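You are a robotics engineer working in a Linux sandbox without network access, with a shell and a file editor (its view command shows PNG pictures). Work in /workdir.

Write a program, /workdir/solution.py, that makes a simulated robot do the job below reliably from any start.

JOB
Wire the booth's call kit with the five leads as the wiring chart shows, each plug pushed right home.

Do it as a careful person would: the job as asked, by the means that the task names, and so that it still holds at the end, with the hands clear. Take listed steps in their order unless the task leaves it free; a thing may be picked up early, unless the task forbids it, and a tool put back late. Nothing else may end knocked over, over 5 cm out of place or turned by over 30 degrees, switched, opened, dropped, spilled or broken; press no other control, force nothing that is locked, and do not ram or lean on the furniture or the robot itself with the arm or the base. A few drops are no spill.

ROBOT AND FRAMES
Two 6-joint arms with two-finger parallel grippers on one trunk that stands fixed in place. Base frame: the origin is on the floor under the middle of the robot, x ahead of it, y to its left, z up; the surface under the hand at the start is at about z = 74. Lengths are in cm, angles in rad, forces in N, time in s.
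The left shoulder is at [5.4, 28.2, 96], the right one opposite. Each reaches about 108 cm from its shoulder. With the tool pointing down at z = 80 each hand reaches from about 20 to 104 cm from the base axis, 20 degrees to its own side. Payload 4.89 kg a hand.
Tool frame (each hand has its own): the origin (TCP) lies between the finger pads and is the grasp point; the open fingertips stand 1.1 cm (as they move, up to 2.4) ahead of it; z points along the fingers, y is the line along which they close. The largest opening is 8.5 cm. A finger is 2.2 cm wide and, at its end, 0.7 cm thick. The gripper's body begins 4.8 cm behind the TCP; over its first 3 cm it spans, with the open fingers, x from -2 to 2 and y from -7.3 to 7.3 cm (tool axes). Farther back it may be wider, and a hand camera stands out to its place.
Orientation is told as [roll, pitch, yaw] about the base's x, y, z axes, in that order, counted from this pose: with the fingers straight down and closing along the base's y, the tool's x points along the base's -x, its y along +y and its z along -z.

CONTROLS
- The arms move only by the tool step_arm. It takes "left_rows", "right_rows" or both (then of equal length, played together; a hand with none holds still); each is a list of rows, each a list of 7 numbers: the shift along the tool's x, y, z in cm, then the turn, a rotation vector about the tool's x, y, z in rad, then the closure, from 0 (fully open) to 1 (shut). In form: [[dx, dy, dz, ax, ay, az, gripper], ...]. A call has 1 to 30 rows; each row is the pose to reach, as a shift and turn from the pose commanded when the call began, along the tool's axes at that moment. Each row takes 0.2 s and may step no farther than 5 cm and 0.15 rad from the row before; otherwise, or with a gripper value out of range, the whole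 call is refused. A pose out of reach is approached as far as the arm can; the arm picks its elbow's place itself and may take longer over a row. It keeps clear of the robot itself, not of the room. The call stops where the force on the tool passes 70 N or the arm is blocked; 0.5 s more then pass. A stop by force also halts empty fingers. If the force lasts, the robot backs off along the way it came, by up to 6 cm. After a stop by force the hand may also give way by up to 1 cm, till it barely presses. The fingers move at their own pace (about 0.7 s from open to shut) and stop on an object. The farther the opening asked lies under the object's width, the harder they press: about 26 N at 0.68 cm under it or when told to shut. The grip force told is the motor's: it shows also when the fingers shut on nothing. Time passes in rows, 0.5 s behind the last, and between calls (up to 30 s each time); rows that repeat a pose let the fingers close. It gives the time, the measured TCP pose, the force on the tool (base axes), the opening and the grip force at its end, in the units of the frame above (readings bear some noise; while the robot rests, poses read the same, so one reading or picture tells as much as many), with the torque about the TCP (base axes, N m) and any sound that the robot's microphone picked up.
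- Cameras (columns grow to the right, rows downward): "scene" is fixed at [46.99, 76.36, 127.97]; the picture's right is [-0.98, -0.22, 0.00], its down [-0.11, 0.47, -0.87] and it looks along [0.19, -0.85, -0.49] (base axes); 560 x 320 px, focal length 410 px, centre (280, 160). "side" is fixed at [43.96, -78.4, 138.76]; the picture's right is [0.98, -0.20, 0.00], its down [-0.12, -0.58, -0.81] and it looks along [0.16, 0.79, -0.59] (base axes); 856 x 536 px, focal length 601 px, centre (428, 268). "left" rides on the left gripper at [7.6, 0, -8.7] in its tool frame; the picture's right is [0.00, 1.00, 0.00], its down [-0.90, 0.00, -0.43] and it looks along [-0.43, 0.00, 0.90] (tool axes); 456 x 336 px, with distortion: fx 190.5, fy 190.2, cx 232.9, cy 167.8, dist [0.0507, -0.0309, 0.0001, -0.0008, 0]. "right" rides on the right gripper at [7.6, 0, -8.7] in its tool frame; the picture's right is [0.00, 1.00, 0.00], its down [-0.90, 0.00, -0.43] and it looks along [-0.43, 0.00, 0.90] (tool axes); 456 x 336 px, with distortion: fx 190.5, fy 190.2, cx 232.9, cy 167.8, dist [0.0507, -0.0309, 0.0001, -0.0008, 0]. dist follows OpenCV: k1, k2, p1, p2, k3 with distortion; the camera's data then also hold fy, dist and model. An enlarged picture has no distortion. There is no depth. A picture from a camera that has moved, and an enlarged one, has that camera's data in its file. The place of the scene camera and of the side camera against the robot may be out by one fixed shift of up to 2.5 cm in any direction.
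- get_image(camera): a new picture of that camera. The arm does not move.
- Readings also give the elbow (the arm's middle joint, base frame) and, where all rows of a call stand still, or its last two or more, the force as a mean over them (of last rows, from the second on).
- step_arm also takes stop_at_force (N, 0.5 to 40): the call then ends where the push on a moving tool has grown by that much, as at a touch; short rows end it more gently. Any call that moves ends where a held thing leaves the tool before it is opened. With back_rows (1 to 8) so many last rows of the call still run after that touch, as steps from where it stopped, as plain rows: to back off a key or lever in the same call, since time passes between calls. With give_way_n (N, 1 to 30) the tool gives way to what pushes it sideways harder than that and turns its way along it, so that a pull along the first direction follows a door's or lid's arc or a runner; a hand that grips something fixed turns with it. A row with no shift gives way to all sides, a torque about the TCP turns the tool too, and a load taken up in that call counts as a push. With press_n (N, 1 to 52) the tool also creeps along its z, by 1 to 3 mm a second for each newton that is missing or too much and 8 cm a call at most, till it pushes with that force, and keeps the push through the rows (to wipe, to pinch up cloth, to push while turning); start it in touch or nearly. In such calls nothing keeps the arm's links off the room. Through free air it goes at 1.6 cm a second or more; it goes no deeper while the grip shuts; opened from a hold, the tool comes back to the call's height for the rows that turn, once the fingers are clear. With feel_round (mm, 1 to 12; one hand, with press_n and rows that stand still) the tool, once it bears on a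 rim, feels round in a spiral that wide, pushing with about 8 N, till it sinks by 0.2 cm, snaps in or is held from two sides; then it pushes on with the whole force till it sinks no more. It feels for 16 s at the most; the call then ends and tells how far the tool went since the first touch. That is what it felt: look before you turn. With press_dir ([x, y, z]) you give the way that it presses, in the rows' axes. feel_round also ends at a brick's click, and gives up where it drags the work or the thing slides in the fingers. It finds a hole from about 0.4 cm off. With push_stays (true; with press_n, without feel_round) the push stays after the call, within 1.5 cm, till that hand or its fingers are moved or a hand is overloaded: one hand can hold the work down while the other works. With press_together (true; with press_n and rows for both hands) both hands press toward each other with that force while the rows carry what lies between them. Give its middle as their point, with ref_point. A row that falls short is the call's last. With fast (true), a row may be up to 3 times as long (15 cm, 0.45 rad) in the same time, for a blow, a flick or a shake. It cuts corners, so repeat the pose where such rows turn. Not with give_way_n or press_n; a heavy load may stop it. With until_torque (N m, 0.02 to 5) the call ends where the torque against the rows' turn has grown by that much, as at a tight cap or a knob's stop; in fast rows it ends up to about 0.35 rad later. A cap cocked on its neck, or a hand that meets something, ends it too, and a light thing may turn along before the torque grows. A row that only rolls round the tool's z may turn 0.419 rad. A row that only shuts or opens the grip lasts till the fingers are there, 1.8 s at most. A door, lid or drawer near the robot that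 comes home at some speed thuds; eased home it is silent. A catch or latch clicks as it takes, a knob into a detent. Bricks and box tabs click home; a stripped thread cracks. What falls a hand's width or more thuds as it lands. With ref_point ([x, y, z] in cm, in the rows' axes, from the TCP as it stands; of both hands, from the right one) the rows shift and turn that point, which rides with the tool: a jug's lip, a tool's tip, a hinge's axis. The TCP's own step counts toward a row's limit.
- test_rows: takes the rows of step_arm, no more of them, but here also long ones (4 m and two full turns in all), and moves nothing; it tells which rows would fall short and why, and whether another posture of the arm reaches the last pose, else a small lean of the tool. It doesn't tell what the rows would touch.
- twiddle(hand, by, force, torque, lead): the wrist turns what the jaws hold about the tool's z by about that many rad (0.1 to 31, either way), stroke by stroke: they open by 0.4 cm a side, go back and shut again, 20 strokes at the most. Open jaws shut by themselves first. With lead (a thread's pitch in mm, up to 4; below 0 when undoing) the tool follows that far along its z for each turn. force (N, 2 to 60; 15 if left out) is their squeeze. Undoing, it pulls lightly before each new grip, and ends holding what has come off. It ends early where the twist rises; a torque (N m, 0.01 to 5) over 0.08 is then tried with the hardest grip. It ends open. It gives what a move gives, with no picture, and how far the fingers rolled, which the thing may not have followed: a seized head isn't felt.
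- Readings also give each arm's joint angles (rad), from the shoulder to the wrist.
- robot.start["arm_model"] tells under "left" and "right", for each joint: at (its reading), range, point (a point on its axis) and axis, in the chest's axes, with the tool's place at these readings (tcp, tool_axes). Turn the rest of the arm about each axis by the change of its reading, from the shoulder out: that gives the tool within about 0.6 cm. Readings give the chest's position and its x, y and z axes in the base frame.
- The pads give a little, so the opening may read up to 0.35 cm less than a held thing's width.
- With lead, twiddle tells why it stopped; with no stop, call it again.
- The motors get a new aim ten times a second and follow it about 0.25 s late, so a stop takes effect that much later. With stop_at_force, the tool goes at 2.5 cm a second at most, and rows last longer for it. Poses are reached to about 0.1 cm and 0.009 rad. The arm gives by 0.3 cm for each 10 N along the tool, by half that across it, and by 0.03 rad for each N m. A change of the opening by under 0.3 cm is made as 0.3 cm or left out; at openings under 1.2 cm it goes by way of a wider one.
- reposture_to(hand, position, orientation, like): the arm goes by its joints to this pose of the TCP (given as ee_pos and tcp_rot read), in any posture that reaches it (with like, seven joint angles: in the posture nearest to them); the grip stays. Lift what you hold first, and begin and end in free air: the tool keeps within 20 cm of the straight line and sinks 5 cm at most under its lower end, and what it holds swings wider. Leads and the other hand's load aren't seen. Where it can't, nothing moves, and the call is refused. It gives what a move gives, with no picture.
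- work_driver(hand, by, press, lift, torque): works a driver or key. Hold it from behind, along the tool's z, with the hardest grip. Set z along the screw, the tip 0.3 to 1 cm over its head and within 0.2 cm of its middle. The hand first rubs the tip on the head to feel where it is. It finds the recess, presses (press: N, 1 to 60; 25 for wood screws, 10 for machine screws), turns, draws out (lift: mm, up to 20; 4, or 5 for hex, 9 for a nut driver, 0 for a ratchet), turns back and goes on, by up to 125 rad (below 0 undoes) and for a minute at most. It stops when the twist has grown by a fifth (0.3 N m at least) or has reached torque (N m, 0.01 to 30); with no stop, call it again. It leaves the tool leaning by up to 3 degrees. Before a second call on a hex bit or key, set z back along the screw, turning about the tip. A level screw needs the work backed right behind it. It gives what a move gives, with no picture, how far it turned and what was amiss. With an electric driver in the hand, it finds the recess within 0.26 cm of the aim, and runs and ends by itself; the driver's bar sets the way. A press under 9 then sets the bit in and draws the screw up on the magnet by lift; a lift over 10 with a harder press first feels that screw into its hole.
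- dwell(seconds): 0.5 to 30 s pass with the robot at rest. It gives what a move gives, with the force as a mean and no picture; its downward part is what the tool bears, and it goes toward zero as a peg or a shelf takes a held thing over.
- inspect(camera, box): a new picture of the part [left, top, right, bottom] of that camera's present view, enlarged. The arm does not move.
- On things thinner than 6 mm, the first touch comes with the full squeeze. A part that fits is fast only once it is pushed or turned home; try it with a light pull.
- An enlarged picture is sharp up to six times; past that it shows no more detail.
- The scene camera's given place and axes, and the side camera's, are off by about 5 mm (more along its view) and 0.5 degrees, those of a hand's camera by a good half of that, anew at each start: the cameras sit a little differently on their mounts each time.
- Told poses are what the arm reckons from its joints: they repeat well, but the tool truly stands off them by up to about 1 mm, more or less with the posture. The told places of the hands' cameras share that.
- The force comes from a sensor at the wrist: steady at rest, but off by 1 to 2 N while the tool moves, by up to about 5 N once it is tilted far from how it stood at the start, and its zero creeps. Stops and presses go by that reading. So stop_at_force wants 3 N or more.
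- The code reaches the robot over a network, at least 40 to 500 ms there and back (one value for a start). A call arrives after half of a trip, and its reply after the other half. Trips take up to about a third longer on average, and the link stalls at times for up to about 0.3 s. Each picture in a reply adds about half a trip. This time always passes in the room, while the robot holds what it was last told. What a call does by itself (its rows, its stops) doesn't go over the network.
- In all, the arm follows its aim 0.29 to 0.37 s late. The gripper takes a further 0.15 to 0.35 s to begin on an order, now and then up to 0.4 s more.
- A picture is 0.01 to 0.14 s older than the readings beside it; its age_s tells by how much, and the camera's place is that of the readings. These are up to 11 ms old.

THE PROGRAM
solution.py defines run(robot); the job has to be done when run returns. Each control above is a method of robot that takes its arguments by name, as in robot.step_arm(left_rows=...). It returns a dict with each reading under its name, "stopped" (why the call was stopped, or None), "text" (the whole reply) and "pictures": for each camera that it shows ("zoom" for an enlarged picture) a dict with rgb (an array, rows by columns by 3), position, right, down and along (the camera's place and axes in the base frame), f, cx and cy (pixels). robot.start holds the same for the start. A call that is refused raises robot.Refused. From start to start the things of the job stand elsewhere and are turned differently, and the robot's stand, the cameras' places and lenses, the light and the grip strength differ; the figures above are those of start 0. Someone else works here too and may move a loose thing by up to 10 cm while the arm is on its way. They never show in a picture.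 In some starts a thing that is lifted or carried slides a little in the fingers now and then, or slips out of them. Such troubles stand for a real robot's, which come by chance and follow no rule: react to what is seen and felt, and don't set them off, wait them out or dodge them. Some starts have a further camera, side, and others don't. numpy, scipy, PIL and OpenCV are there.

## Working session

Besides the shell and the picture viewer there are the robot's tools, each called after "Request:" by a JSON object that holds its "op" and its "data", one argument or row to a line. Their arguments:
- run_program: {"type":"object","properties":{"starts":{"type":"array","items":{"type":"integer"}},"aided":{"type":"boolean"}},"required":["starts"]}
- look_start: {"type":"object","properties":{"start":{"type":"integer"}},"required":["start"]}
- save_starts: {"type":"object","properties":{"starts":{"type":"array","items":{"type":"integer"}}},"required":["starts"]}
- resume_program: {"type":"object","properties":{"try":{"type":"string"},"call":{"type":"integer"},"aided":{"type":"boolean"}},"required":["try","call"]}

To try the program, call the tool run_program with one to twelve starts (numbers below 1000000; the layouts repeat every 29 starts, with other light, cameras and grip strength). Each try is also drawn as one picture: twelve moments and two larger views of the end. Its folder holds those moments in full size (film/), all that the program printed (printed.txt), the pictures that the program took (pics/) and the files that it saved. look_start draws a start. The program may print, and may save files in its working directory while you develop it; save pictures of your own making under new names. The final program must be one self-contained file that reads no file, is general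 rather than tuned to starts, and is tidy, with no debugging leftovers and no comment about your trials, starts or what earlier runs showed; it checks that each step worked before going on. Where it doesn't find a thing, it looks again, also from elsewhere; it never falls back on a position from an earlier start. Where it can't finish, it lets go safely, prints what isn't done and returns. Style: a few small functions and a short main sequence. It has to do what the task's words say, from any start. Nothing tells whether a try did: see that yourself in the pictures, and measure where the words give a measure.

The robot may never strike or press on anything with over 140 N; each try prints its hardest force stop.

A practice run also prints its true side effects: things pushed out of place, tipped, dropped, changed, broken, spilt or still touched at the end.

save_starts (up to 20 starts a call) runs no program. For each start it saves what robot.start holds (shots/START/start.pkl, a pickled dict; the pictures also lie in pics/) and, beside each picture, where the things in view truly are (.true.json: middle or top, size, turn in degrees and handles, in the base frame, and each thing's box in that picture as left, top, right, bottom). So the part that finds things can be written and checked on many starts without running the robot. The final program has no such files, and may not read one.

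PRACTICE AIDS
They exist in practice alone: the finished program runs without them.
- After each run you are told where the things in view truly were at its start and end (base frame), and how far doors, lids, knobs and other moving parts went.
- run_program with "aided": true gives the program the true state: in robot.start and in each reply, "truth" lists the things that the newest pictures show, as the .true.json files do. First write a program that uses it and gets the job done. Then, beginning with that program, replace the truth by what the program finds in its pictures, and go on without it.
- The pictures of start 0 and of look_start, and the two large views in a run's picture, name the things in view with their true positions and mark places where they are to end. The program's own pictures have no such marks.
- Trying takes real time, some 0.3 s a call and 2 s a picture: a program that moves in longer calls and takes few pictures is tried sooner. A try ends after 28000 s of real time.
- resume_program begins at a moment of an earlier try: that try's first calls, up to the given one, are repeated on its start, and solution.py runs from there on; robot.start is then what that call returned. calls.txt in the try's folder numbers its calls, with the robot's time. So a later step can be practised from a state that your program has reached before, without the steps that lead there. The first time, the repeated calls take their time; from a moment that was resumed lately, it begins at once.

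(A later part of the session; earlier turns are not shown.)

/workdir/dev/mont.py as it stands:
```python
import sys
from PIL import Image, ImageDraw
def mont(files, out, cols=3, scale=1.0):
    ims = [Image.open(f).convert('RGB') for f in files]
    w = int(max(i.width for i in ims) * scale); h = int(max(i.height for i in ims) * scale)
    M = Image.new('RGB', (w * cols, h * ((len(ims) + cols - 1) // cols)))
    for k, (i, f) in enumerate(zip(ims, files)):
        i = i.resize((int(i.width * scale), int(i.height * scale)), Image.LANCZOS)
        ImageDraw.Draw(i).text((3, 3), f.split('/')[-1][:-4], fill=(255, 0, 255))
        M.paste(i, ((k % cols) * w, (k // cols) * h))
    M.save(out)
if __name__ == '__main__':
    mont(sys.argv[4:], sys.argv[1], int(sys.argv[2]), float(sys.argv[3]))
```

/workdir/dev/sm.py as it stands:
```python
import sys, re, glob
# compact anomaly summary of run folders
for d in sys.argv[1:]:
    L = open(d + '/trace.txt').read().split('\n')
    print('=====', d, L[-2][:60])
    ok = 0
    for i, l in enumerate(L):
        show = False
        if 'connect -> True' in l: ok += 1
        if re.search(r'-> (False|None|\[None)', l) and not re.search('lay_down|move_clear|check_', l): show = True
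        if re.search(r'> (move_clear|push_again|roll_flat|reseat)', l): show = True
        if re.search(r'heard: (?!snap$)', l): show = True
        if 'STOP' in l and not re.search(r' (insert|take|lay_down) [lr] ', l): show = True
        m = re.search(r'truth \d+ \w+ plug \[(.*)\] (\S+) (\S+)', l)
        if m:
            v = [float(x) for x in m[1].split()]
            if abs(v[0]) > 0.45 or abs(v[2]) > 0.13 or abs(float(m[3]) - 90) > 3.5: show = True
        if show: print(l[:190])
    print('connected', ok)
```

Request:
{"op": "run_program", "data": {
  "starts": [63,65,67,10,11,12,13,14,15,16,17,18],
  "aided": true
}}

```text
start 63: the program ran to its end; ended at 972 s after 539 calls; force stops 0; side effects: none; picture: runs/012_start63/film.png
truly, at the start (base frame, cm): blue lead middle [40.1, 5.1, 74.3]; blue plug middle [52.5, 8.8, 74.6], turned -95.0 degrees; blue plug middle [51.6, -0.8, 74.6], turned -95.0 degrees; red lead middle [43.2, 24.7, 74.3]; red plug middle [53.7, 32.0, 74.6], turned -77.0 degrees; red plug middle [55.8, 22.6, 74.6], turned -77.0 degrees; black lead middle [54.4, -5.7, 74.6]; black plug middle [64.0, 2.1, 74.6], turned -72.0 degrees; black plug middle [67.1, -7.0, 74.6], turned -72.0 degrees; green lead middle [48.1, -19.7, 74.3]; green plug middle [59.8, -14.7, 74.5], turned -89.0 degrees; green plug middle [60.0, -24.3, 74.5], turned -89.0 degrees; yellow lead middle [33.2, -24.9, 73.8]; yellow plug middle [44.8, -19.1, 74.6], turned -85.0 degrees; yellow plug middle [45.6, -28.7, 74.5], turned -85.0 degrees; tap bonnet middle [73.0, -56.0, 76.3], turned -90.0 degrees
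truly, at the end (base frame, cm): blue lead middle [53.6, 15.8, 76.0]; blue plug middle [65.1, 24.0, 78.0], turned -89.0 degrees; blue plug middle [65.1, 7.8, 78.0], turned -90.0 degrees; red lead middle [54.6, 24.2, 75.9]; red plug middle [65.0, 36.0, 78.0], turned -90.0 degrees; red plug middle [65.0, 12.4, 78.0], turned -90.0 degrees; black lead middle [53.7, -4.6, 76.1]; black plug middle [64.9, 3.2, 78.0], turned -90.0 degrees; black plug middle [65.0, -12.5, 78.0], turned -90.0 degrees; green lead middle [54.3, -11.9, 76.1]; green plug middle [64.9, -1.4, 78.0], turned -89.0 degrees; green plug middle [64.9, -23.0, 78.1], turned -90.0 degrees; yellow lead middle [53.3, -32.8, 76.0]; yellow plug middle [65.1, -28.0, 78.0], turned -90.0 degrees; yellow plug middle [65.2, -38.0, 78.0], turned -90.0 degrees; tap bonnet middle [73.0, -56.0, 76.3], turned -90.0 degrees
All ten plugs are home.

start 65: the program ran to its end; ended at 651 s after 382 calls; force stops 0; side effects: none; picture: runs/012_start65/film.png
truly, at the start (base frame, cm): blue lead middle [50.8, 4.5, 74.4]; blue plug middle [62.9, 9.3, 74.7], turned -89.0 degrees; blue plug middle [62.8, -0.3, 74.6], turned -90.0 degrees; red lead middle [59.3, 5.9, 74.3]; red plug middle [68.9, 14.3, 74.6], turned -71.0 degrees; red plug middle [72.1, 5.3, 74.6], turned -71.0 degrees; black lead middle [61.2, -10.4, 74.3]; black plug middle [73.3, -6.9, 74.6], turned -91.0 degrees; black plug middle [72.7, -16.2, 74.6], turned -98.0 degrees; green lead middle [57.0, -20.6, 74.3]; green plug middle [69.5, -22.3, 74.5], turned -119.0 degrees; green plug middle [65.0, -30.5, 74.5], turned -120.0 degrees; yellow lead middle [64.9, -45.6, 74.3]; yellow plug middle [77.7, -43.2, 74.5], turned -101.0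 degrees; yellow plug middle [75.8, -52.6, 74.5], turned -101.0 degrees
truly, at the end (base frame, cm): blue lead middle [63.6, 6.0, 76.0]; blue plug middle [75.1, 14.0, 78.0], turned -90.0 degrees; blue plug middle [75.1, -2.2, 78.0], turned -90.0 degrees; red lead middle [64.6, 14.2, 76.0]; red plug middle [75.0, 26.0, 78.0], turned -90.0 degrees; red plug middle [75.0, 2.4, 78.0], turned -90.0 degrees; black lead middle [63.6, -14.5, 75.9]; black plug middle [74.9, -6.8, 78.0], turned -90.0 degrees; black plug middle [74.9, -22.5, 78.0], turned -90.0 degrees; green lead middle [64.1, -22.1, 76.1]; green plug middle [74.8, -11.4, 78.0], turned -89.0 degrees; green plug middle [74.8, -33.0, 78.0], turned -90.0 degrees; yellow lead middle [63.3, -42.8, 75.9]; yellow plug middle [75.2, -38.0, 78.0], turned -90.0 degrees; yellow plug middle [75.1, -48.0, 78.0], turned -90.0 degrees; tap bonnet middle [83.0, -66.0, 76.3], turned -90.0 degrees
All ten plugs are home.

start 67: the program ran to its end; ended at 573 s after 366 calls; force stops 0; side effects: none; picture: runs/012_start67/film.png
truly, at the start (base frame, cm): blue lead middle [59.2, 13.2, 74.3]; blue plug middle [71.3, 17.7, 74.6], turned -92.0 degrees; blue plug middle [71.1, 8.1, 74.6], turned -92.0 degrees; red lead middle [64.5, 30.5, 74.3]; red plug middle [77.3, 30.8, 74.6], turned -110.0 degrees; red plug middle [74.0, 21.8, 74.6], turned -110.0 degrees; black lead middle [61.7, -2.3, 74.3]; black plug middle [71.7, 0.0, 74.6], turned -80.0 degrees; black plug middle [73.5, -9.4, 74.6], turned -80.0 degrees; green lead middle [53.2, -4.8, 74.3]; green plug middle [65.0, -0.1, 74.5], turned -91.0 degrees; green plug middle [64.9, -9.7, 74.5], turned -91.0 degrees; yellow lead middle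 [56.8, -30.3, 74.3]; yellow plug middle [69.8, -31.3, 74.5], turned -116.0 degrees; yellow plug middle [65.5, -39.9, 74.5], turned -116.0 degrees
truly, at the end (base frame, cm): blue lead middle [63.6, 15.8, 75.9]; blue plug middle [75.1, 24.0, 78.0], turned -90.0 degrees; blue plug middle [75.1, 7.8, 78.0], turned -90.0 degrees; red lead middle [64.6, 24.2, 76.0]; red plug middle [75.0, 36.0, 78.0], turned -90.0 degrees; red plug middle [75.0, 12.4, 78.0], turned -90.0 degrees; black lead middle [64.7, -1.4, 75.9]; black plug middle [74.8, 3.1, 78.0], turned -89.0 degrees; black plug middle [74.9, -12.5, 78.0], turned -90.0 degrees; green lead middle [64.2, -12.1, 75.9]; green plug middle [74.8, -1.4, 78.0], turned -89.0 degrees; green plug middle [74.9, -23.0, 78.0], turned -90.0 degrees; yellow lead middle [63.3, -32.8, 76.0]; yellow plug middle [75.1, -28.0, 78.0], turned -90.0 degrees; yellow plug middle [75.1, -38.0, 78.0], turned -90.0 degrees; tap bonnet middle [83.0, -56.0, 76.3], turned -90.0 degrees
All ten plugs are home.

start 10: the program ran to its end; ended at 556 s after 383 calls; force stops 0; side effects: none; picture: runs/012_start10/film.png
truly, at the start (base frame, cm): blue lead middle [46.0, 23.6, 74.3]; blue plug middle [58.2, 27.8, 74.6], turned -93.0 degrees; blue plug middle [57.8, 18.2, 74.6], turned -93.0 degrees; red lead middle [47.7, 50.4, 74.3]; red plug middle [60.4, 50.8, 74.6], turned -110.0 degrees; red plug middle [57.2, 41.8, 74.6], turned -110.0 degrees; black lead middle [41.7, 17.2, 74.4]; black plug middle [52.9, 23.2, 74.6], turned -84.0 degrees; black plug middle [54.0, 13.6, 74.6], turned -84.0 degrees; green lead middle [39.0, -6.0, 74.3]; green plug middle [50.9, -1.5, 74.5], turned -91.0 degrees; green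 plug middle [50.7, -11.1, 74.5], turned -91.0 degrees; yellow lead middle [39.4, -17.6, 74.3]; yellow plug middle [52.3, -19.1, 74.5], turned -118.0 degrees; yellow plug middle [47.7, -27.5, 74.5], turned -118.0 degrees; tap bonnet middle [73.0, -46.0, 76.3], turned -90.0 degrees
truly, at the end (base frame, cm): blue lead middle [53.6, 25.9, 75.9]; blue plug middle [65.1, 34.0, 78.0], turned -89.0 degrees; blue plug middle [65.1, 17.8, 78.0], turned -90.0 degrees; red lead middle [54.5, 34.1, 76.2]; red plug middle [65.0, 46.0, 78.0], turned -90.0 degrees; red plug middle [64.9, 22.4, 78.0], turned -90.0 degrees; black lead middle [53.6, 5.4, 76.0]; black plug middle [64.9, 13.2, 78.1], turned -90.0 degrees; black plug middle [64.9, -2.5, 78.0], turned -90.0 degrees; green lead middle [54.3, -2.5, 76.1]; green plug middle [65.0, 8.6, 78.0], turned -90.0 degrees; green plug middle [64.8, -13.0, 78.0], turned -91.0 degrees; yellow lead middle [53.3, -22.7, 76.0]; yellow plug middle [65.1, -18.0, 78.0], turned -90.0 degrees; yellow plug middle [65.1, -28.0, 78.0], turned -90.0 degrees; tap bonnet middle [73.0, -46.0, 76.3], turned -90.0 degrees
All ten plugs are home.

start 11: the program ran to its end; ended at 656 s after 427 calls; force stops 0; side effects: none; picture: runs/012_start11/film.png
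truly, at the start (base frame, cm): blue lead middle [56.2, 20.5, 74.3]; blue plug middle [67.6, 26.5, 74.6], turned -83.0 degrees; blue plug middle [68.7, 17.0, 74.6], turned -86.0 degrees; red lead middle [54.5, 36.5, 74.3]; red plug middle [66.3, 41.3, 74.6], turned -90.0 degrees; red plug middle [66.4, 31.7, 74.6], turned -90.0 degrees; black lead middle [54.6, 8.7, 74.3]; black plug middle [67.2, 6.5, 74.6], turned -124.0 degrees; black plug middle [61.9, -1.5, 74.6], turned -123.0 degrees; green lead middle [54.3, -16.5, 74.3]; green plug middle [66.8, -13.1, 74.5], turned -97.0 degrees; green plug middle [65.2, -22.6, 74.5], turned -92.0 degrees; yellow lead middle [45.8, -25.6, 74.4]; yellow plug middle [57.0, -17.8, 74.6], turned -77.0 degrees; yellow plug middle [58.4, -29.3, 74.5], turned -82.0 degrees; wiring chart middle [95.3, 26.4, 87.3], turned -88.0 degrees
truly, at the end (base frame, cm): blue lead middle [58.7, 20.7, 75.9]; blue plug middle [70.1, 29.0, 78.0], turned -90.0 degrees; blue plug middle [70.1, 12.8, 78.0], turned -90.0 degrees; red lead middle [59.5, 29.1, 76.2]; red plug middle [70.0, 41.0, 78.0], turned -90.0 degrees; red plug middle [69.9, 17.4, 78.0], turned -90.0 degrees; black lead middle [58.6, 0.6, 75.9]; black plug middle [69.9, 8.2, 78.0], turned -90.0 degrees; black plug middle [69.8, -7.5, 78.0], turned -90.0 degrees; green lead middle [59.2, -7.3, 76.1]; green plug middle [69.9, 3.6, 77.9], turned -89.0 degrees; green plug middle [69.9, -18.0, 78.0], turned -90.0 degrees; yellow lead middle [58.3, -28.2, 76.0]; yellow plug middle [70.2, -23.0, 78.0], turned -90.0 degrees; yellow plug middle [70.1, -33.0, 78.0], turned -90.0 degrees; tap bonnet middle [78.0, -51.0, 76.3], turned -90.0 degrees
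All ten plugs are home.

start 12: the program ran to its end; ended at 970 s after 520 calls; force stops 0; side effects: none; picture: runs/012_start12/film.png
truly, at the start (base frame, cm): blue lead middle [53.6, 21.7, 74.4]; blue plug middle [66.3, 19.5, 74.6], turned -122.0 degrees; blue plug middle [61.2, 11.3, 74.6], turned -121.0 degrees; red lead middle [51.6, 26.9, 74.3]; red plug middle [61.2, 35.6, 74.6], turned -71.0 degrees; red plug middle [64.3, 26.5, 74.6], turned -70.0 degrees; black lead middle [58.3, 12.3, 74.4]; black plug middle [71.0, 12.5, 74.6], turned -111.0 degrees; black plug middle [67.6, 3.5, 74.6], turned -111.0 degrees; green lead middle [58.2, -8.1, 74.3]; green plug middle [70.0, -3.3, 74.5], turned -90.0 degrees; green plug middle [70.0, -12.9, 74.5], turned -90.0 degrees; yellow lead middle [58.0, -30.8, 74.3]; yellow plug middle [65.9, -20.4, 74.5], turned -59.0 degrees; yellow plug middle [70.8, -28.6, 74.5], turned -59.0 degrees
truly, at the end (base frame, cm): blue lead middle [64.0, 26.7, 76.0]; blue plug middle [75.1, 34.1, 78.0], turned -91.0 degrees; blue plug middle [75.1, 17.8, 78.0], turned -90.0 degrees; red lead middle [65.4, 32.8, 77.0]; red plug middle [74.9, 22.4, 78.1], turned -173.0 degrees; red plug middle [74.8, 45.9, 78.0], turned -88.0 degrees; black lead middle [63.6, 5.7, 75.9]; black plug middle [74.8, 13.2, 78.0], turned -90.0 degrees; black plug middle [74.9, -2.5, 78.0], turned -90.0 degrees; green lead middle [64.2, -2.2, 76.1]; green plug middle [74.9, 8.6, 78.0], turned -90.0 degrees; green plug middle [74.9, -12.9, 78.0], turned -91.0 degrees; yellow lead middle [63.3, -23.2, 76.0]; yellow plug middle [75.1, -18.0, 78.0], turned -90.0 degrees; yellow plug middle [75.1, -28.0, 78.0], turned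 -90.0 degrees; tap bonnet middle [83.0, -46.0, 76.3], turned -90.0 degrees
All ten plugs are home.

start 13: the program ran to its end; ended at 638 s after 387 calls; force stops 0; side effects: none; picture: runs/012_start13/film.png
truly, at the start (base frame, cm): blue lead middle [50.6, 23.3, 74.4]; blue plug middle [62.6, 28.1, 74.7], turned -89.0 degrees; blue plug middle [62.6, 18.4, 74.6], turned -93.0 degrees; red lead middle [61.8, 28.5, 74.4]; red plug middle [72.2, 35.9, 74.6], turned -75.0 degrees; red plug middle [74.5, 26.7, 74.6], turned -78.0 degrees; black lead middle [57.2, 20.4, 74.4]; black plug middle [69.7, 18.2, 74.6], turned -124.0 degrees; black plug middle [64.7, 10.0, 74.6], turned -121.0 degrees; green lead middle [49.8, -6.7, 74.3]; green plug middle [62.0, -1.2, 74.5], turned -84.0 degrees; green plug middle [61.2, -10.4, 74.5], turned -83.0 degrees; yellow lead middle [47.9, -16.7, 74.3]; yellow plug middle [59.7, -14.9, 74.6], turned -107.0 degrees; yellow plug middle [59.5, -23.8, 74.5], turned -103.0 degrees
truly, at the end (base frame, cm): blue lead middle [63.6, 25.8, 76.0]; blue plug middle [75.1, 34.0, 78.0], turned -90.0 degrees; blue plug middle [75.1, 17.8, 78.0], turned -90.0 degrees; red lead middle [64.6, 34.1, 75.9]; red plug middle [74.9, 46.0, 78.0], turned -90.0 degrees; red plug middle [75.0, 22.4, 78.0], turned -90.0 degrees; black lead middle [63.6, 5.5, 75.9]; black plug middle [74.9, 13.2, 78.0], turned -90.0 degrees; black plug middle [75.0, -2.5, 78.0], turned -90.0 degrees; green lead middle [64.2, -1.9, 76.3]; green plug middle [74.9, 8.6, 78.0], turned -89.0 degrees; green plug middle [74.9, -13.0, 78.1], turned -90.0 degrees; yellow lead middle [63.6, -21.1, 75.9]; yellow plug middle [75.1, -18.0,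 78.0], turned -90.0 degrees; yellow plug middle [75.1, -28.0, 78.0], turned -90.0 degrees; tap bonnet middle [83.0, -46.0, 76.3], turned -90.0 degrees
All ten plugs are home.

start 14: the program ran to its end; ended at 798 s after 474 calls; force stops 0; side effects: none; picture: runs/012_start14/film.png
truly, at the start (base frame, cm): blue lead middle [45.6, 0.9, 74.5]; blue plug middle [52.9, 12.1, 74.6], turned -57.0 degrees; blue plug middle [57.9, 3.6, 74.7], turned -51.0 degrees; red lead middle [44.3, 20.6, 74.3]; red plug middle [53.0, 30.0, 74.6], turned -65.0 degrees; red plug middle [57.1, 21.4, 74.6], turned -65.0 degrees; black lead middle [49.1, -6.1, 74.3]; black plug middle [60.8, -1.2, 74.6], turned -86.0 degrees; black plug middle [61.0, -10.7, 74.6], turned -89.0 degrees; green lead middle [47.7, -8.9, 74.5]; green plug middle [60.0, -5.1, 74.5], turned -93.0 degrees; green plug middle [58.9, -14.6, 74.5], turned -97.0 degrees; yellow lead middle [49.8, -42.6, 74.3]; yellow plug middle [62.1, -38.4, 74.5], turned -93.0 degrees; yellow plug middle [61.6, -48.0, 74.5], turned -93.0 degrees; tap bonnet middle [73.0, -61.0, 76.3], turned -90.0 degrees
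truly, at the end (base frame, cm): blue lead middle [53.8, 11.5, 75.9]; blue plug middle [65.0, 19.0, 78.0], turned -90.0 degrees; blue plug middle [65.1, 2.8, 78.0], turned -90.0 degrees; red lead middle [55.1, 20.7, 77.1]; red plug middle [65.0, 31.0, 78.0], turned -90.0 degrees; red plug middle [65.0, 7.5, 78.0], turned -91.0 degrees; black lead middle [53.5, -9.9, 75.8]; black plug middle [64.9, -1.9, 78.0], turned -87.0 degrees; black plug middle [64.9, -17.4, 78.0], turned -90.0 degrees; green lead middle [55.0, -15.8, 76.4]; green plug middle [65.0, -6.4, 78.0], turned -90.0 degrees; green plug middle [64.9, -27.9, 78.0], turned -91.0 degrees; yellow lead middle [53.3, -37.8, 76.0]; yellow plug middle [65.1, -33.0, 78.0], turned -90.0 degrees; yellow plug middle [65.2, -43.0, 78.0], turned -90.0 degrees; tap bonnet middle [73.0, -61.0, 76.3], turned -90.0 degrees
All ten plugs are home.

start 15: the program ran to its end; ended at 564 s after 352 calls; force stops 0; side effects: none; picture: runs/012_start15/film.png
truly, at the start (base frame, cm): blue lead middle [67.4, 7.5, 74.3]; blue plug middle [79.6, 11.7, 74.6], turned -93.0 degrees; blue plug middle [79.2, 2.1, 74.6], turned -93.0 degrees; red lead middle [62.3, 21.1, 74.3]; red plug middle [74.6, 24.6, 74.6], turned -96.0 degrees; red plug middle [73.6, 15.1, 74.6], turned -96.0 degrees; black lead middle [65.2, -15.5, 74.3]; black plug middle [75.6, -8.7, 74.6], turned -78.0 degrees; black plug middle [78.1, -17.9, 74.6], turned -76.0 degrees; green lead middle [66.4, -25.6, 74.4]; green plug middle [78.9, -25.2, 74.5], turned -108.0 degrees; green plug middle [76.3, -33.4, 74.5], turned -108.0 degrees; yellow lead middle [60.4, -47.3, 74.3]; yellow plug middle [71.1, -40.0, 74.5], turned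 -77.0 degrees; yellow plug middle [73.2, -49.4, 74.5], turned -77.0 degrees
truly, at the end (base frame, cm): blue lead middle [73.6, 5.9, 75.9]; blue plug middle [85.1, 14.0, 78.0], turned -90.0 degrees; blue plug middle [85.1, -2.2, 78.0], turned -90.0 degrees; red lead middle [74.4, 14.2, 76.2]; red plug middle [84.8, 26.0, 78.0], turned -90.0 degrees; red plug middle [84.9, 2.4, 78.0], turned -90.0 degrees; black lead middle [73.6, -15.1, 76.0]; black plug middle [84.9, -6.8, 78.0], turned -90.0 degrees; black plug middle [84.9, -22.5, 78.0], turned -90.0 degrees; green lead middle [74.2, -22.0, 76.2]; green plug middle [84.9, -11.4, 78.0], turned -90.0 degrees; green plug middle [84.9, -33.0, 78.0], turned -90.0 degrees; yellow lead middle [73.3, -43.3, 76.0]; yellow plug middle [85.2, -38.0, 78.0], turned -90.0 degrees; yellow plug middle [85.2, -48.0, 78.0], turned -90.0 degrees; tap bonnet middle [93.0, -66.0, 76.3], turned -90.0 degrees
All ten plugs are home.

start 16: the program ran to its end; ended at 595 s after 401 calls; force stops 0; side effects: none; picture: runs/012_start16/film.png
truly, at the start (base frame, cm): blue lead middle [63.2, 3.6, 74.3]; blue plug middle [75.0, 8.7, 74.6], turned -88.0 degrees; blue plug middle [75.4, -0.9, 74.6], turned -88.0 degrees; red lead middle [57.0, 25.5, 74.3]; red plug middle [69.7, 24.3, 74.6], turned -117.0 degrees; red plug middle [65.3, 15.8, 74.6], turned -117.0 degrees; black lead middle [61.2, 0.4, 74.4]; black plug middle [73.6, 3.3, 74.6], turned -99.0 degrees; black plug middle [72.1, -6.2, 74.6], turned -99.0 degrees; green lead middle [62.0, -19.3, 74.3]; green plug middle [73.6, -14.0, 74.5], turned -88.0 degrees; green plug middle [74.0, -23.6, 74.5], turned -88.0 degrees; yellow lead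 middle [54.8, -32.4, 74.3]; yellow plug middle [66.0, -25.8, 74.5], turned -81.0 degrees; yellow plug middle [67.5, -35.2, 74.5], turned -81.0 degrees
truly, at the end (base frame, cm): blue lead middle [68.6, 16.0, 76.0]; blue plug middle [80.1, 24.0, 78.0], turned -90.0 degrees; blue plug middle [80.2, 7.8, 78.0], turned -90.0 degrees; red lead middle [69.6, 24.2, 76.0]; red plug middle [80.0, 36.0, 78.0], turned -90.0 degrees; red plug middle [80.0, 12.4, 78.0], turned -90.0 degrees; black lead middle [68.6, -5.0, 76.0]; black plug middle [79.9, 3.2, 78.0], turned -90.0 degrees; black plug middle [79.9, -12.5, 78.0], turned -90.0 degrees; green lead middle [69.1, -11.9, 76.2]; green plug middle [79.9, -1.4, 78.0], turned -90.0 degrees; green plug middle [79.8, -22.9, 78.0], turned -91.0 degrees; yellow lead middle [68.3, -33.3, 76.0]; yellow plug middle [80.1, -28.0, 78.0], turned -90.0 degrees; yellow plug middle [80.2, -38.0, 78.0], turned -90.0 degrees; tap bonnet middle [88.0, -56.0, 76.3], turned -90.0 degrees
All ten plugs are home.

start 17: the program ran to its end; ended at 526 s after 373 calls; force stops 0; side effects: none; picture: runs/012_start17/film.png
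truly, at the start (base frame, cm): blue lead middle [57.4, 1.8, 74.4]; blue plug middle [67.1, 12.0, 74.7], turned -58.0 degrees; blue plug middle [69.2, 2.2, 74.6], turned -60.0 degrees; red lead middle [66.1, 13.1, 74.3]; red plug middle [74.4, 22.7, 74.6], turned -63.0 degrees; red plug middle [78.8, 14.2, 74.6], turned -62.0 degrees; black lead middle [64.2, -9.0, 74.3]; black plug middle [76.5, -5.0, 74.6], turned -93.0 degrees; black plug middle [75.6, -14.6, 74.6], turned -96.0 degrees; green lead middle [57.3, -22.8, 74.4]; green plug middle [69.9, -20.5, 74.5], turned -100.0 degrees; green plug middle [67.8, -29.5, 74.5], turned -99.0 degrees; yellow lead middle [59.0, -34.3, 74.4]; yellow plug middle [71.9, -35.7, 74.5], turned -115.0 degrees; yellow plug middle [67.4, -44.3, 74.5], turned -118.0 degrees
truly, at the end (base frame, cm): blue lead middle [68.6, 5.8, 76.0]; blue plug middle [80.1, 14.0, 78.0], turned -90.0 degrees; blue plug middle [80.0, -2.2, 78.0], turned -90.0 degrees; red lead middle [69.6, 14.1, 76.0]; red plug middle [80.0, 26.0, 78.0], turned -90.0 degrees; red plug middle [80.0, 2.4, 78.0], turned -90.0 degrees; black lead middle [68.5, -14.5, 76.0]; black plug middle [79.9, -6.8, 78.0], turned -90.0 degrees; black plug middle [79.8, -22.4, 78.1], turned -91.0 degrees; green lead middle [69.7, -24.1, 76.2]; green plug middle [79.9, -11.4, 78.0], turned -90.0 degrees; green plug middle [79.9, -33.0, 78.0], turned -89.0 degrees; yellow lead middle [69.2, -39.7, 76.1]; yellow plug middle [80.1, -38.0, 78.0], turned -90.0 degrees; yellow plug middle [80.2, -48.0, 78.0], turned -90.0 degrees; tap bonnet middle [88.0, -66.0, 76.3], turned -90.0 degrees
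All ten plugs are home.

start 18: the program ran to its end; ended at 544 s after 361 calls; force stops 0; side effects: none; picture: runs/012_start18/film.png
truly, at the start (base frame, cm): blue lead middle [53.2, 17.6, 74.3]; blue plug middle [63.8, 24.9, 74.6], turned -77.0 degrees; blue plug middle [66.0, 15.6, 74.6], turned -77.0 degrees; red lead middle [59.7, 37.8, 74.3]; red plug middle [70.3, 44.9, 74.6], turned -78.0 degrees; red plug middle [72.2, 35.5, 74.6], turned -78.0 degrees; black lead middle [61.7, -2.6, 74.3]; black plug middle [71.2, 5.9, 74.6], turned -70.0 degrees; black plug middle [74.4, -3.1, 74.6], turned -70.0 degrees; green lead middle [46.2, -3.8, 74.2]; green plug middle [56.5, 3.7, 74.5], turned -76.0 degrees; green plug middle [58.8, -5.7, 74.6], turned -76.0 degrees; yellow lead middle [57.6, -28.6, 74.3]; yellow plug middle [70.5, -27.3, 74.5], turned -106.0 degrees; yellow plug middle [67.9, -36.5, 74.5], turned -106.0 degrees
truly, at the end (base frame, cm): blue lead middle [63.6, 20.6, 75.9]; blue plug middle [75.1, 29.0, 78.0], turned -90.0 degrees; blue plug middle [75.2, 12.8, 78.0], turned -90.0 degrees; red lead middle [64.5, 29.4, 76.1]; red plug middle [75.0, 41.0, 78.0], turned -90.0 degrees; red plug middle [74.9, 17.4, 78.0], turned -91.0 degrees; black lead middle [63.6, 0.4, 75.9]; black plug middle [74.8, 8.1, 78.0], turned -87.0 degrees; black plug middle [74.9, -7.5, 78.0], turned -90.0 degrees; green lead middle [64.2, -7.2, 76.1]; green plug middle [74.9, 3.6, 78.0], turned -90.0 degrees; green plug middle [74.9, -18.0, 78.0], turned -90.0 degrees; yellow lead middle [63.3, -27.7, 76.0]; yellow plug middle [75.2, -23.0, 78.0], turned -90.0 degrees; yellow plug middle [75.2, -33.0, 78.0], turned -90.0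 degrees; tap bonnet middle [83.0, -51.0, 76.3], turned -90.0 degrees
All ten plugs are home.
```

```bash
cd /workdir; cp dev/main.py dev/main_v3.py; python dev/sm.py runs/012_* | cut -c1-170; ls runs/012_start12/*plug_in* | tail -10 | xargs python dev/mont.py v/m.png 4 0.7
```

```text
===== runs/012_start10 [383 556s] real time 735
[73 82s]       push_home l [63.12, 33.91, 80.09] [-0.002, -0.197, -0.004] F [-0.6, 0.5, 0.4] w 1.53 25.9 STOP
[102 124s]       push_home l [63.76, 17.72, 80.01] [-0.004, -0.204, 0.0] F [-0.9, 0.2, -0.5] w 1.5 26.0 STOP
[128 168s]       push_home l [63.54, 22.34, 80.1] [0.004, -0.194, -0.003] F [0.7, -0.4, -0.2] w 1.19 25.9 STOP
[154 207s]       push_home l [63.58, 45.96, 80.06] [-0.005, -0.199, 0.003] F [1.3, -0.8, -0.5] w 1.19 25.8 STOP
[208 293s]       push_home l [63.78, 13.13, 80.07] [0.002, -0.203, 0.002] F [-2.5, -0.3, 1.8] w 2.07 26.1 STOP
[235 334s]       push_home r [63.74, -18.02, 80.12] [-0.002, -0.194, 0.004] F [-0.8, 0.6, 0.0] w 1.09 25.0 STOP
[251 352s] > move_clear left green(50.99,-1.55,-1;0.96) #62 [47.59  2.54 74.3 ]  0
[280 412s]       push_home r [63.74, -28.01, 80.16] [-0.002, -0.195, 0.002] F [1.4, 1.2, -0.8] w 1.09 25.9 STOP
[306 450s]       push_home r [63.65, -13.02, 80.17] [-0.002, -0.196, 0.0] F [-1.9, 1.0, 0.4] w 1.73 26.2 STOP
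[322 467s] > move_clear left green(47.69,2.73,4;0.98) #75 [45.59 -1.46 74.3 ]  0
[352 527s]       push_home l [63.73, 8.52, 80.13] [0.0, -0.197, 0.0] F [1.4, 0.3, 0.1] w 1.67 25.9 STOP
connected 10
===== runs/012_start11 [427 656s] real time 825
[75 94s]       push_home l [68.62, 12.8, 79.96] [-0.002, -0.203, 0.0] F [-0.5, -0.1, -0.6] w 1.47 44.0 STOP
[102 138s]       push_home l [68.58, 8.21, 80.07] [0.001, -0.195, 0.0] F [-1.6, 0.4, -0.5] w 2.13 44.1 STOP
[130 189s]       push_home r [68.58, 3.72, 80.01] [-0.003, -0.197, 0.005] F [-2.2, 1.9, -0.2] w 1.68 43.8 STOP
[158 241s]       push_home l [68.36, 17.4, 80.05] [0.004, -0.196, -0.002] F [1.5, -0.5, -1.0] w 1.2 44.1 STOP
[185 285s]       push_home l [68.62, 29.0, 79.97] [0.0, -0.199, -0.001] F [-0.4, 0.2, -0.1] w 1.47 43.7 STOP
[211 327s]       push_home l [68.63, 41.02, 80.08] [0.0, -0.196, -0.002] F [0.5, 0.2, -0.2] w 1.2 43.4 STOP
[238 372s]       push_home r [68.58, -17.86, 80.06] [-0.004, -0.194, 0.0] F [-1.3, 1.6, 0.8] w 1.68 43.9 STOP
[265 415s]       push_home r [68.59, -7.42, 80.04] [-0.003, -0.192, -0.002] F [-1.9, 1.6, -0.5] w 2.07 43.8 STOP
[291 456s]       push_home r [68.58, -32.93, 80.07] [-0.003, -0.197, 0.003] F [-0.3, 0.9, -0.4] w 1.11 43.6 STOP
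[314 491s]    truth 74 yellow plug [ 0.06 -0.08  0.15] 0.0 84 [79.8, 81.5]
[317 498s]       push_home r [67.94, -22.85, 80.12] [0.0, -0.195, 0.002] F [0.1, 1.3, 0.9] w 1.08 44.0 STOP
[323 506s] push_home right [ 69.11 -22.87  80.1 ] [ 71.35 -22.79  77.96] -> False
[326 513s]       push_home r [68.3, -22.9, 80.21] [0.002, -0.206, 0.0] F [-0.4, 1.8, 0.7] w 1.08 43.6 STOP
[331 519s] push_home right [ 69.11 -22.87  80.1 ] [ 71.35 -22.79  77.96] -> False
[334 525s]       push_home r [67.81, -22.82, 79.91] [0.002, -0.201, -0.002] F [-0.6, 1.3, 0.6] w 1.08 43.8 STOP
[338 530s] push_home right [ 69.11 -22.87  80.1 ] [ 71.35 -22.79  77.96] -> False
[341 536s]       push_home r [67.9, -22.74, 80.16] [-0.005, -0.196, -0.002] F [0.4, 1.8, 0.4] w 1.08 44.3 STOP
[347 543s] push_home right [ 69.11 -22.87  80.1 ] [ 71.35 -22.79  77.96] -> False
[350 550s]       push_home r [67.96, -22.97, 80.12] [0.005, -0.206, 0.003] F [-0.4, 2.8, 2.7] w 1.08 43.4 STOP
[356 557s] push_home right [ 69.11 -22.87  80.1 ] [ 71.35 -22.79  77.96] -> False
[359 563s]       push_home r [67.94, -22.96, 80.31] [-0.003, -0.194, 0.0] F [-0.5, 2.0, -1.3] w 1.08 43.3 STOP
[365 571s] push_home right [ 69.11 -22.87  80.1 ] [ 71.35 -22.79  77.96] -> False
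[368 577s]       push_home r [67.86, -22.81, 79.75] [0.002, -0.196, 0.0] F [-0.6, 1.6, 0.2] w 1.08 44.1 STOP
[372 582s] push_home right [ 69.11 -22.87  80.1 ] [ 71.35 -22.79  77.96] -> False
[373 584s] insert right [ 69.11 -22.87  80.1 ] [ 71.35 -22.79  77.96] 1.400 -> False
[376 592s] connect -> False
[381 598s] plug_in_socket right SPEAKER: MIC -> None
connected 10
===== runs/012_start12 [520 970s] real time 1183
[99 160s]       push_home r [73.67, -27.89, 80.07] [-0.003, -0.197, 0.003] F [-0.4, -1.3, -0.8] w 1.08 39.0 STOP
[126 215s]       push_home l [73.56, 8.65, 80.09] [-0.002, -0.199, -0.002] F [0.7, 0.5, -1.1] w 1.73 38.8 STOP
[153 265s]       push_home r [73.4, -12.86, 80.11] [-0.002, -0.201, -0.003] F [-1.3, -0.5, 0.2] w 1.73 38.7 STOP
[181 317s]       push_home r [73.69, -2.35, 80.02] [0.002, -0.199, 0.002] F [0.4, -0.6, -1.7] w 2.08 39.4 STOP
[234 416s]       push_home r [72.8, -17.88, 80.09] [0.002, -0.199, 0.003] F [-0.5, -0.7, -0.3] w 1.08 39.0 STOP
[253 443s] > move_clear left blue(61.06,10.99,-32;0.90) #62 [62.34 15.58 74.31]  0
[271 482s] > move_clear left blue(61.99,13.01,-29;0.95) #65 [61.34 18.48 74.31]  1
[289 518s] > move_clear left red(64.36,35.49,32;0.92) #68 [61.34 39.83 74.31]  0
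[318 592s]       push_home l [73.25, 46.0, 80.02] [0.001, -0.195, 0.002] F [1.5, 0.7, 0.2] w 1.2 38.6 STOP
[333 613s] > move_clear left red(64.70,40.11,-82;0.70) #76 [64.34 28.22 74.31]  0
[359 685s]    truth 80 red plug [-0.25  0.03  0.28] 0.0 78 [79.7, 81.9]
[370 706s] push_home left [74.07 22.45 80.1 ] [76.34 22.22 78.01] -> False
[382 727s] push_home left [74.07 22.45 80.1 ] [76.34 22.22 78.01] -> False
[385 735s]       push_home l [73.57, 22.39, 79.91] [0.005, -0.201, -0.007] F [-1.8, 0.7, 0.1] w 1.2 38.1 STOP
[390 742s] push_home left [74.07 22.45 80.1 ] [76.34 22.22 78.01] -> False
[393 749s]       push_home l [73.62, 22.66, 80.15] [-0.007, -0.197, 0.004] F [-0.6, 0.3, 0.2] w 1.2 38.7 STOP
[403 764s] push_home left [74.07 22.45 80.1 ] [76.34 22.22 78.01] -> False
[406 772s]       push_home l [73.61, 22.27, 80.04] [0.005, -0.192, 0.002] F [-1.2, 0.7, 0.4] w 1.2 39.4 STOP
[411 779s] push_home left [74.07 22.45 80.1 ] [76.34 22.22 78.01] -> False
[423 800s] push_home left [74.07 22.45 80.1 ] [76.34 22.22 78.01] -> False
[426 808s]       push_home l [73.58, 22.44, 79.67] [0.004, -0.201, -0.007] F [-1.3, 0.8, 0.3] w 1.2 38.5 STOP
[433 818s] push_home left [74.07 22.45 80.1 ] [76.34 22.22 78.01] -> False
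[434 820s] insert left [74.07 22.45 80.1 ] [76.34 22.22 78.01] 1.000 -> False
[437 830s] connect -> False
[442 836s] plug_in_socket left HUB: POWER -> None
[456 862s]    truth 85 red plug [-0.28  0.04  0.19] -89.0 81 [79.7, 81.7]
connected 10
===== runs/012_start13 [387 637s] real time 809
[73 100s]       push_home l [73.44, 22.29, 80.03] [0.002, -0.201, 0.003] F [-1.2, 0.7, -0.7] w 1.2 29.8 STOP
[100 147s]       push_home l [73.52, 45.91, 80.05] [0.002, -0.199, 0.002] F [0.5, 1.6, 0.4] w 1.2 29.7 STOP
[127 193s]       push_home l [73.57, 13.11, 80.12] [-0.002, -0.194, -0.002] F [-2.5, 0.5, -0.4] w 2.08 29.7 STOP
[181 287s]       push_home l [72.9, 17.74, 80.0] [0.004, -0.202, -0.002] F [-1.1, 0.0, 1.6] w 1.48 29.6 STOP
[210 335s]       push_home l [73.52, 33.93, 79.99] [-0.004, -0.202, 0.005] F [-0.9, -0.2, -0.2] w 1.48 29.4 STOP
[226 357s] > move_clear left green(61.85,-1.23,6;0.90) #57 [58.41  3.63 74.31]  0
[255 420s]       push_home r [73.74, -18.0, 80.12] [-0.002, -0.197, -0.002] F [-0.1, -0.2, 0.0] w 1.08 29.9 STOP
[281 465s]       push_home r [73.66, -28.0, 80.14] [0.0, -0.195, -0.004] F [-0.5, 0.7, 0.0] w 1.12 30.2 STOP
[297 486s] > move_clear left green(58.42,4.16,16;0.98) #70 [56.41 -0.67 74.31]  1
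[327 552s]       push_home l [72.96, 8.57, 80.05] [0.0, -0.204, 0.005] F [-1.3, 0.0, -0.4] w 1.68 29.7 STOP
[352 593s]    truth 79 green plug [-0.06  0.09  0.14] 0.0 88 [79.9, 81.2]
[355 600s]       push_home r [73.28, -13.06, 80.09] [0.0, -0.204, 0.001] F [-0.6, -0.5, 1.1] w 1.68 30.1 STOP
connected 10
===== runs/012_start14 [474 797s] real time 1027
[76 108s]       push_home r [63.69, -33.01, 80.06] [-0.002, -0.201, 0.002] F [-0.7, -0.7, -0.5] w 1.13 25.0 STOP
[102 156s]       push_home r [63.8, -42.98, 80.11] [0.002, -0.199, 0.002] F [0.2, -0.5, -0.6] w 1.08 24.7 STOP
[128 204s]       push_home r [63.69, -27.99, 80.1] [-0.004, -0.192, -0.004] F [-1.9, -0.1, 0.0] w 1.68 25.2 STOP
[174 283s] take right G(60.5,-4.4,29,l0.2,w1.7) 73.978 -> False
[174 283s] connect -> False
[178 289s] plug_in_socket right HUB: USB -> None
[195 327s]       push_home l [63.43, 7.43, 80.04] [-0.002, -0.201, 0.002] F [-2.2, 0.9, 0.3] w 1.2 25.3 STOP
[222 374s]       push_home l [63.4, 31.01, 80.12] [-0.002, -0.201, 0.002] F [-1.6, 1.4, 0.0] w 1.2 24.8 STOP
[243 406s] take right G(60.5,-4.4,29,l0.2,w1.7) 73.978 -> False
[243 406s] connect -> False
[247 411s] plug_in_socket right HUB: USB -> None
[264 449s]       push_home l [63.56, 19.03, 79.96] [0.0, -0.195, 0.004] F [-0.2, 1.7, -0.3] w 1.49 24.7 STOP
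[280 472s] > move_clear right green(60.59,-3.52,5;0.99) #72 [54.37 -8.78 74.29]  2
[310 538s]       push_home r [63.48, -1.82, 80.1] [0.005, -0.197, 0.002] F [-0.1, 0.1, -0.9] w 2.09 24.4 STOP
[339 587s]       push_home l [63.04, 2.89, 80.04] [0.0, -0.204, 0.005] F [-0.7, 0.2, 0.2] w 1.49 24.9 STOP
[359 611s] > move_clear right green(49.53,-8.46,50;0.99) #85 [44.37 -6.77 74.29]  3
[368 640s]       lay_down r [35.67, -8.66, 76.61] [0.002, 0.005, 0.078] F [-0.1, 0.1, -0.4] w 0.31 24.8  heard: pop
[386 666s] plug_in_socket right HUB: USB -> None
[390 670s] plug_in_socket right SPEAKER: USB -> None
[411 706s]       push_home r [63.49, -28.03, 80.09] [0.0, -0.196, -0.003] F [0.1, -0.5, -0.9] w 1.68 25.0 STOP
[440 757s]       push_home r [63.65, -6.36, 80.08] [0.002, -0.196, 0.002] F [-1.3, -1.0, -1.1] w 1.68 24.6 STOP
connected 11
===== runs/012_start15 [352 564s] real time 712
[76 105s]       push_home l [83.63, 14.02, 79.92] [-0.002, -0.201, -0.002] F [0.1, -0.8, 0.0] w 1.47 41.9 STOP
[103 156s]       push_home r [83.64, -11.44, 80.09] [-0.004, -0.196, -0.002] F [-1.9, -0.2, 0.1] w 1.68 41.9 STOP
[131 205s]       push_home r [83.74, -2.2, 79.98] [-0.002, -0.197, -0.002] F [-0.8, 0.2, 0.6] w 1.47 41.1 STOP
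[158 252s]       push_home r [83.86, -22.49, 80.05] [0.002, -0.197, 0.004] F [0.7, -0.5, 0.0] w 2.07 42.0 STOP
[185 296s]       push_home r [83.47, -33.0, 80.05] [0.002, -0.202, 0.0] F [-0.2, -0.5, 0.2] w 1.68 41.3 STOP
[214 344s]       push_home r [83.85, -6.81, 80.09] [0.005, -0.199, 0.0] F [1.3, 0.1, -0.2] w 2.12 41.5 STOP
[242 390s]       push_home l [83.6, 26.05, 80.05] [0.0, -0.199, -0.005] F [-0.2, -0.5, -1.5] w 1.2 41.5 STOP
[268 436s]       push_home l [83.16, 2.45, 79.96] [-0.005, -0.201, -0.003] F [-1.2, 0.0, -0.9] w 1.2 41.5 STOP
[296 483s]       push_home r [83.75, -48.03, 80.17] [0.002, -0.201, 0.0] F [-0.6, 0.4, -0.9] w 1.08 41.7 STOP
[322 526s]       push_home r [83.69, -38.04, 80.15] [0.0, -0.19, 0.002] F [0.3, -0.3, -0.6] w 1.13 41.7 STOP
connected 10
===== runs/012_start16 [401 595s] real time 787
[100 134s]       push_home r [78.56, -22.97, 80.08] [0.004, -0.197, 0.003] F [-1.6, 0.5, -0.4] w 1.68 27.2 STOP
[126 175s]       push_home l [78.55, 35.98, 80.05] [-0.003, -0.202, 0.0] F [0.7, -1.0, -0.9] w 1.2 27.6 STOP
[153 218s]       push_home r [78.68, -37.96, 80.11] [-0.005, -0.195, 0.002] F [0.0, 0.2, -0.7] w 1.08 27.5 STOP
[172 244s] take left G(65.1,16.2,-28,l0.2,w1.2) 74.027 -> False
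[172 244s] connect -> False
[176 248s] plug_in_socket left HUB: POWER -> None
[193 280s]       push_home l [78.3, 12.4, 80.07] [0.002, -0.199, -0.005] F [1.4, -1.2, -1.0] w 1.2 28.1 STOP
[209 300s] > move_clear right yellow(65.85,-25.68,34;0.87) #57 [ 65.45 -31.36  74.33]  0
[238 359s]       push_home r [78.73, -27.97, 80.07] [0.002, -0.199, 0.003] F [0.0, 0.7, -1.5] w 1.08 27.7 STOP
[253 377s] > move_clear left black(73.99,3.60,-17;0.89) #65 [68.45 -0.55 74.33]  0
[280 428s]    truth 69 blue plug [ 0.11  0.01 -0.12] 0.0 94 [79.6, 81.3]
[283 436s]       push_home l [78.48, 7.78, 79.98] [0.003, -0.199, -0.005] F [-2.3, -0.5, -2.1] w 1.47 27.6 STOP
[314 482s]       push_home r [78.45, -1.35, 80.14] [-0.002, -0.192, 0.005] F [-1.9, 0.8, -0.5] w 1.68 28.4 STOP
[342 523s]       push_home r [78.37, -12.51, 79.99] [0.005, -0.203, -0.003] F [-0.4, 1.8, 0.9] w 2.13 27.9 STOP
connected 10
===== runs/012_start17 [373 526s] real time 707
[77 95s]       push_home l [78.62, 2.37, 80.06] [0.002, -0.202, 0.005] F [0.7, 1.3, 0.5] w 1.2 29.9 STOP
[105 138s]       push_home r [78.79, -6.84, 80.0] [0.002, -0.201, -0.003] F [-2.3, -0.4, 0.2] w 2.09 29.5 STOP
[157 220s]       push_home l [78.55, 25.96, 80.02] [0.0, -0.202, -0.002] F [1.4, 0.1, 0.5] w 1.2 29.5 STOP
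[184 258s]       push_home r [78.76, -37.99, 80.11] [-0.004, -0.199, -0.002] F [-0.7, 0.7, -0.4] w 1.08 29.1 STOP
[210 296s]       push_home r [78.6, -33.01, 80.18] [0.002, -0.19, 0.004] F [-2.3, -0.2, -0.1] w 1.68 29.8 STOP
[226 314s] > move_clear right green(70.35,-20.66,8;0.87) #59 [ 67.48 -16.44  74.32]  0
[256 370s]       push_home r [78.16, -2.19, 80.0] [-0.002, -0.197, 0.005] F [-0.5, 0.2, -0.5] w 1.49 30.0 STOP
[286 415s]       push_home r [78.79, -48.0, 80.13] [0.0, -0.194, -0.001] F [0.6, 0.2, -0.2] w 1.08 29.9 STOP
[312 454s]       push_home l [78.66, 13.99, 80.04] [0.003, -0.195, -0.002] F [0.2, 0.9, 0.1] w 1.49 29.3 STOP
[339 493s]       push_home r [78.26, -11.39, 80.07] [0.0, -0.201, -0.003] F [0.0, 0.6, 0.7] w 1.73 30.0 STOP
connected 10
===== runs/012_start18 [361 544s] real time 744
[75 98s]       push_home l [73.69, 17.45, 80.1] [0.004, -0.2, 0.004] F [-1.1, 0.1, -0.5] w 1.19 33.8 STOP
[128 182s]       push_home l [73.66, 41.04, 80.08] [0.004, -0.195, 0.003] F [1.0, -0.7, -0.1] w 1.19 34.0 STOP
[245 364s] > move_clear right black(74.66,-3.06,18;0.86) #63 [64.39 -7.01 74.34]  0
[274 419s]       push_home r [73.71, -7.45, 80.12] [0.0, -0.199, 0.002] F [-1.9, -0.3, 1.2] w 2.06 34.0 STOP
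[328 510s]       push_home l [73.59, 3.65, 80.13] [-0.004, -0.201, -0.003] F [-2.4, 0.3, -0.8] w 1.68 33.7 STOP
connected 10
===== runs/012_start63 [539 972s] real time 1143
[74 111s]       push_home r [63.81, -22.94, 80.13] [0.002, -0.201, -0.003] F [-2.0, -0.5, -1.1] w 1.67 27.5 STOP
[101 163s]       push_home l [63.57, 12.36, 80.0] [0.002, -0.199, 0.0] F [1.8, 0.3, 0.4] w 1.21 27.6 STOP
[128 214s]       push_home l [63.51, 35.99, 80.04] [0.0, -0.197, -0.002] F [2.2, -0.3, 0.5] w 1.21 27.6 STOP
[155 268s]       push_home l [63.05, 24.02, 79.92] [0.002, -0.196, -0.004] F [0.1, -0.3, 0.3] w 1.47 27.5 STOP
[173 294s] > move_clear left black(64.26,2.10,18;0.86) #48 [54.39  3.19 74.27]  0
[203 364s]       push_home r [63.81, -1.28, 80.11] [-0.004, -0.197, 0.005] F [1.4, -0.8, -1.2] w 1.72 28.2 STOP
[231 421s]       push_home l [63.69, 7.79, 79.95] [-0.003, -0.197, -0.001] F [-0.1, 0.7, 0.8] w 1.52 27.8 STOP
[258 477s]       push_home r [63.82, -27.94, 80.1] [0.005, -0.206, 0.002] F [0.1, -0.5, -1.4] w 1.08 28.5 STOP
[284 529s]       push_home r [63.79, -37.9, 80.09] [-0.003, -0.199, -0.002] F [-1.8, 0.3, -1.1] w 1.08 28.1 STOP
[299 550s] > move_clear right black(67.36,-6.86,10;0.58) #71 [ 54.39 -10.39  74.27]  1
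[311 580s]       let_go r [47.66, -10.32, 94.01] [0.002, -0.002, 0.0] F [-0.8, 0.2, -1.0] w 3.96 0.0  heard: pop
[324 597s] plug_in_socket left HUB: SCREEN -> None
[327 603s] plug_in_socket right HUB: USB -> None
[329 606s] plug_in_socket right SCREEN: VIDEO -> None
[331 609s] plug_in_socket right SPEAKER: USB -> None
[353 651s]       push_home r [63.71, -1.27, 80.18] [0.002, -0.201, 0.0] F [1.1, -0.2, -1.2] w 1.67 27.8 STOP
[370 675s] > move_clear right green(65.74,-22.55,-16;0.85) #89 [ 54.39 -22.73  74.27]  0
[376 687s]       move_clear r [60.07, -20.84, 76.62] [-0.003, 0.004, -0.316] F [-0.4, 0.6, -0.3] w 0.0 26.8 STOP heard: pop
[390 706s] plug_in_socket left HUB: SCREEN -> None
[392 711s]       look_down r [64.07, -10.58, 95.45] [0.002, -0.002, -0.005] F [-0.3, -0.2, -0.8] w 4.0 0.0  heard: thud
[395 714s] plug_in_socket right SCREEN: VIDEO -> None
[397 716s] plug_in_socket right SPEAKER: USB -> None
[407 732s] > move_clear right green(66.40,-6.46,34;0.82) #102 [ 54.39 -17.03  74.27]  1
[436 796s]       push_home r [63.86, -12.44, 80.12] [-0.001, -0.194, -0.002] F [-1.8, -0.7, -0.5] w 2.09 27.9 STOP
[452 819s] > move_clear left black(56.99,13.43,35;0.71) #110 [54.39  4.21 74.27]  0
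[481 882s]       push_home l [63.56, 3.13, 80.04] [-0.002, -0.199, 0.0] F [-2.5, 0.4, -0.1] w 2.11 28.0 STOP
[508 931s]       push_home r [63.73, -22.93, 80.18] [0.0, -0.194, 0.0] F [-1.8, -0.4, -1.1] w 1.67 27.5 STOP
connected 12
===== runs/012_start65 [382 651s] real time 783
[105 160s]       push_home l [73.56, 2.4, 80.13] [-0.002, -0.195, 0.0] F [2.1, -1.1, -1.0] w 1.2 36.6 STOP
[184 308s]       push_home l [73.51, 25.99, 80.12] [0.002, -0.201, 0.002] F [0.6, -0.2, -0.4] w 1.2 36.8 STOP
[211 354s]       push_home r [73.7, -33.02, 80.11] [0.0, -0.197, -0.002] F [-0.2, -0.4, 0.0] w 1.68 36.7 STOP
[237 401s]       push_home l [73.56, 14.0, 80.22] [0.0, -0.202, -0.005] F [1.0, -1.3, -0.2] w 1.48 36.6 STOP
[279 471s] > move_clear right yellow(77.20,-43.00,-8;0.75) #69 [ 64.38 -44.56  74.31]  0
[297 510s] > move_clear right yellow(75.34,-52.47,1;0.90) #72 [ 64.38 -49.53  74.31]  1
[326 572s]       push_home r [73.78, -38.0, 80.09] [-0.003, -0.196, -0.002] F [1.5, -0.5, 0.7] w 1.08 36.4 STOP
[352 614s]       push_home r [73.66, -47.98, 80.03] [-0.001, -0.201, 0.0] F [0.2, -0.8, -0.3] w 1.08 36.9 STOP
connected 10
===== runs/012_start67 [366 573s] real time 756
[129 192s]       push_home l [73.77, 7.77, 80.02] [-0.002, -0.197, -0.001] F [-1.3, 0.4, -0.3] w 1.47 36.8 STOP
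[155 239s]       push_home l [73.69, 12.41, 80.04] [0.0, -0.199, -0.002] F [1.2, -0.5, -0.6] w 1.2 36.7 STOP
[182 283s]       push_home l [73.15, 23.99, 79.98] [0.002, -0.203, 0.002] F [-0.4, -0.1, 0.2] w 1.47 36.8 STOP
[211 329s]       push_home r [73.72, -28.04, 80.12] [0.0, -0.197, -0.002] F [-0.1, -0.7, -0.4] w 1.08 36.5 STOP
[237 372s]       push_home r [73.71, -38.05, 80.08] [-0.005, -0.197, 0.001] F [0.3, -1.1, 0.1] w 1.08 37.3 STOP
[264 416s]       push_home r [73.57, -1.46, 80.12] [0.002, -0.192, 0.0] F [-1.9, -0.5, 0.3] w 1.68 36.8 STOP
[290 462s]       push_home r [73.61, -23.08, 80.05] [0.002, -0.195, -0.002] F [0.7, -0.3, -0.9] w 1.73 36.8 STOP
[306 480s] > move_clear left red(77.34,30.35,10;0.74) #73 [64.5  31.96 74.29]  0
[335 538s]       push_home l [73.57, 35.98, 80.02] [0.001, -0.204, -0.002] F [1.5, 0.6, -0.1] w 1.2 36.8 STOP
connected 10
```

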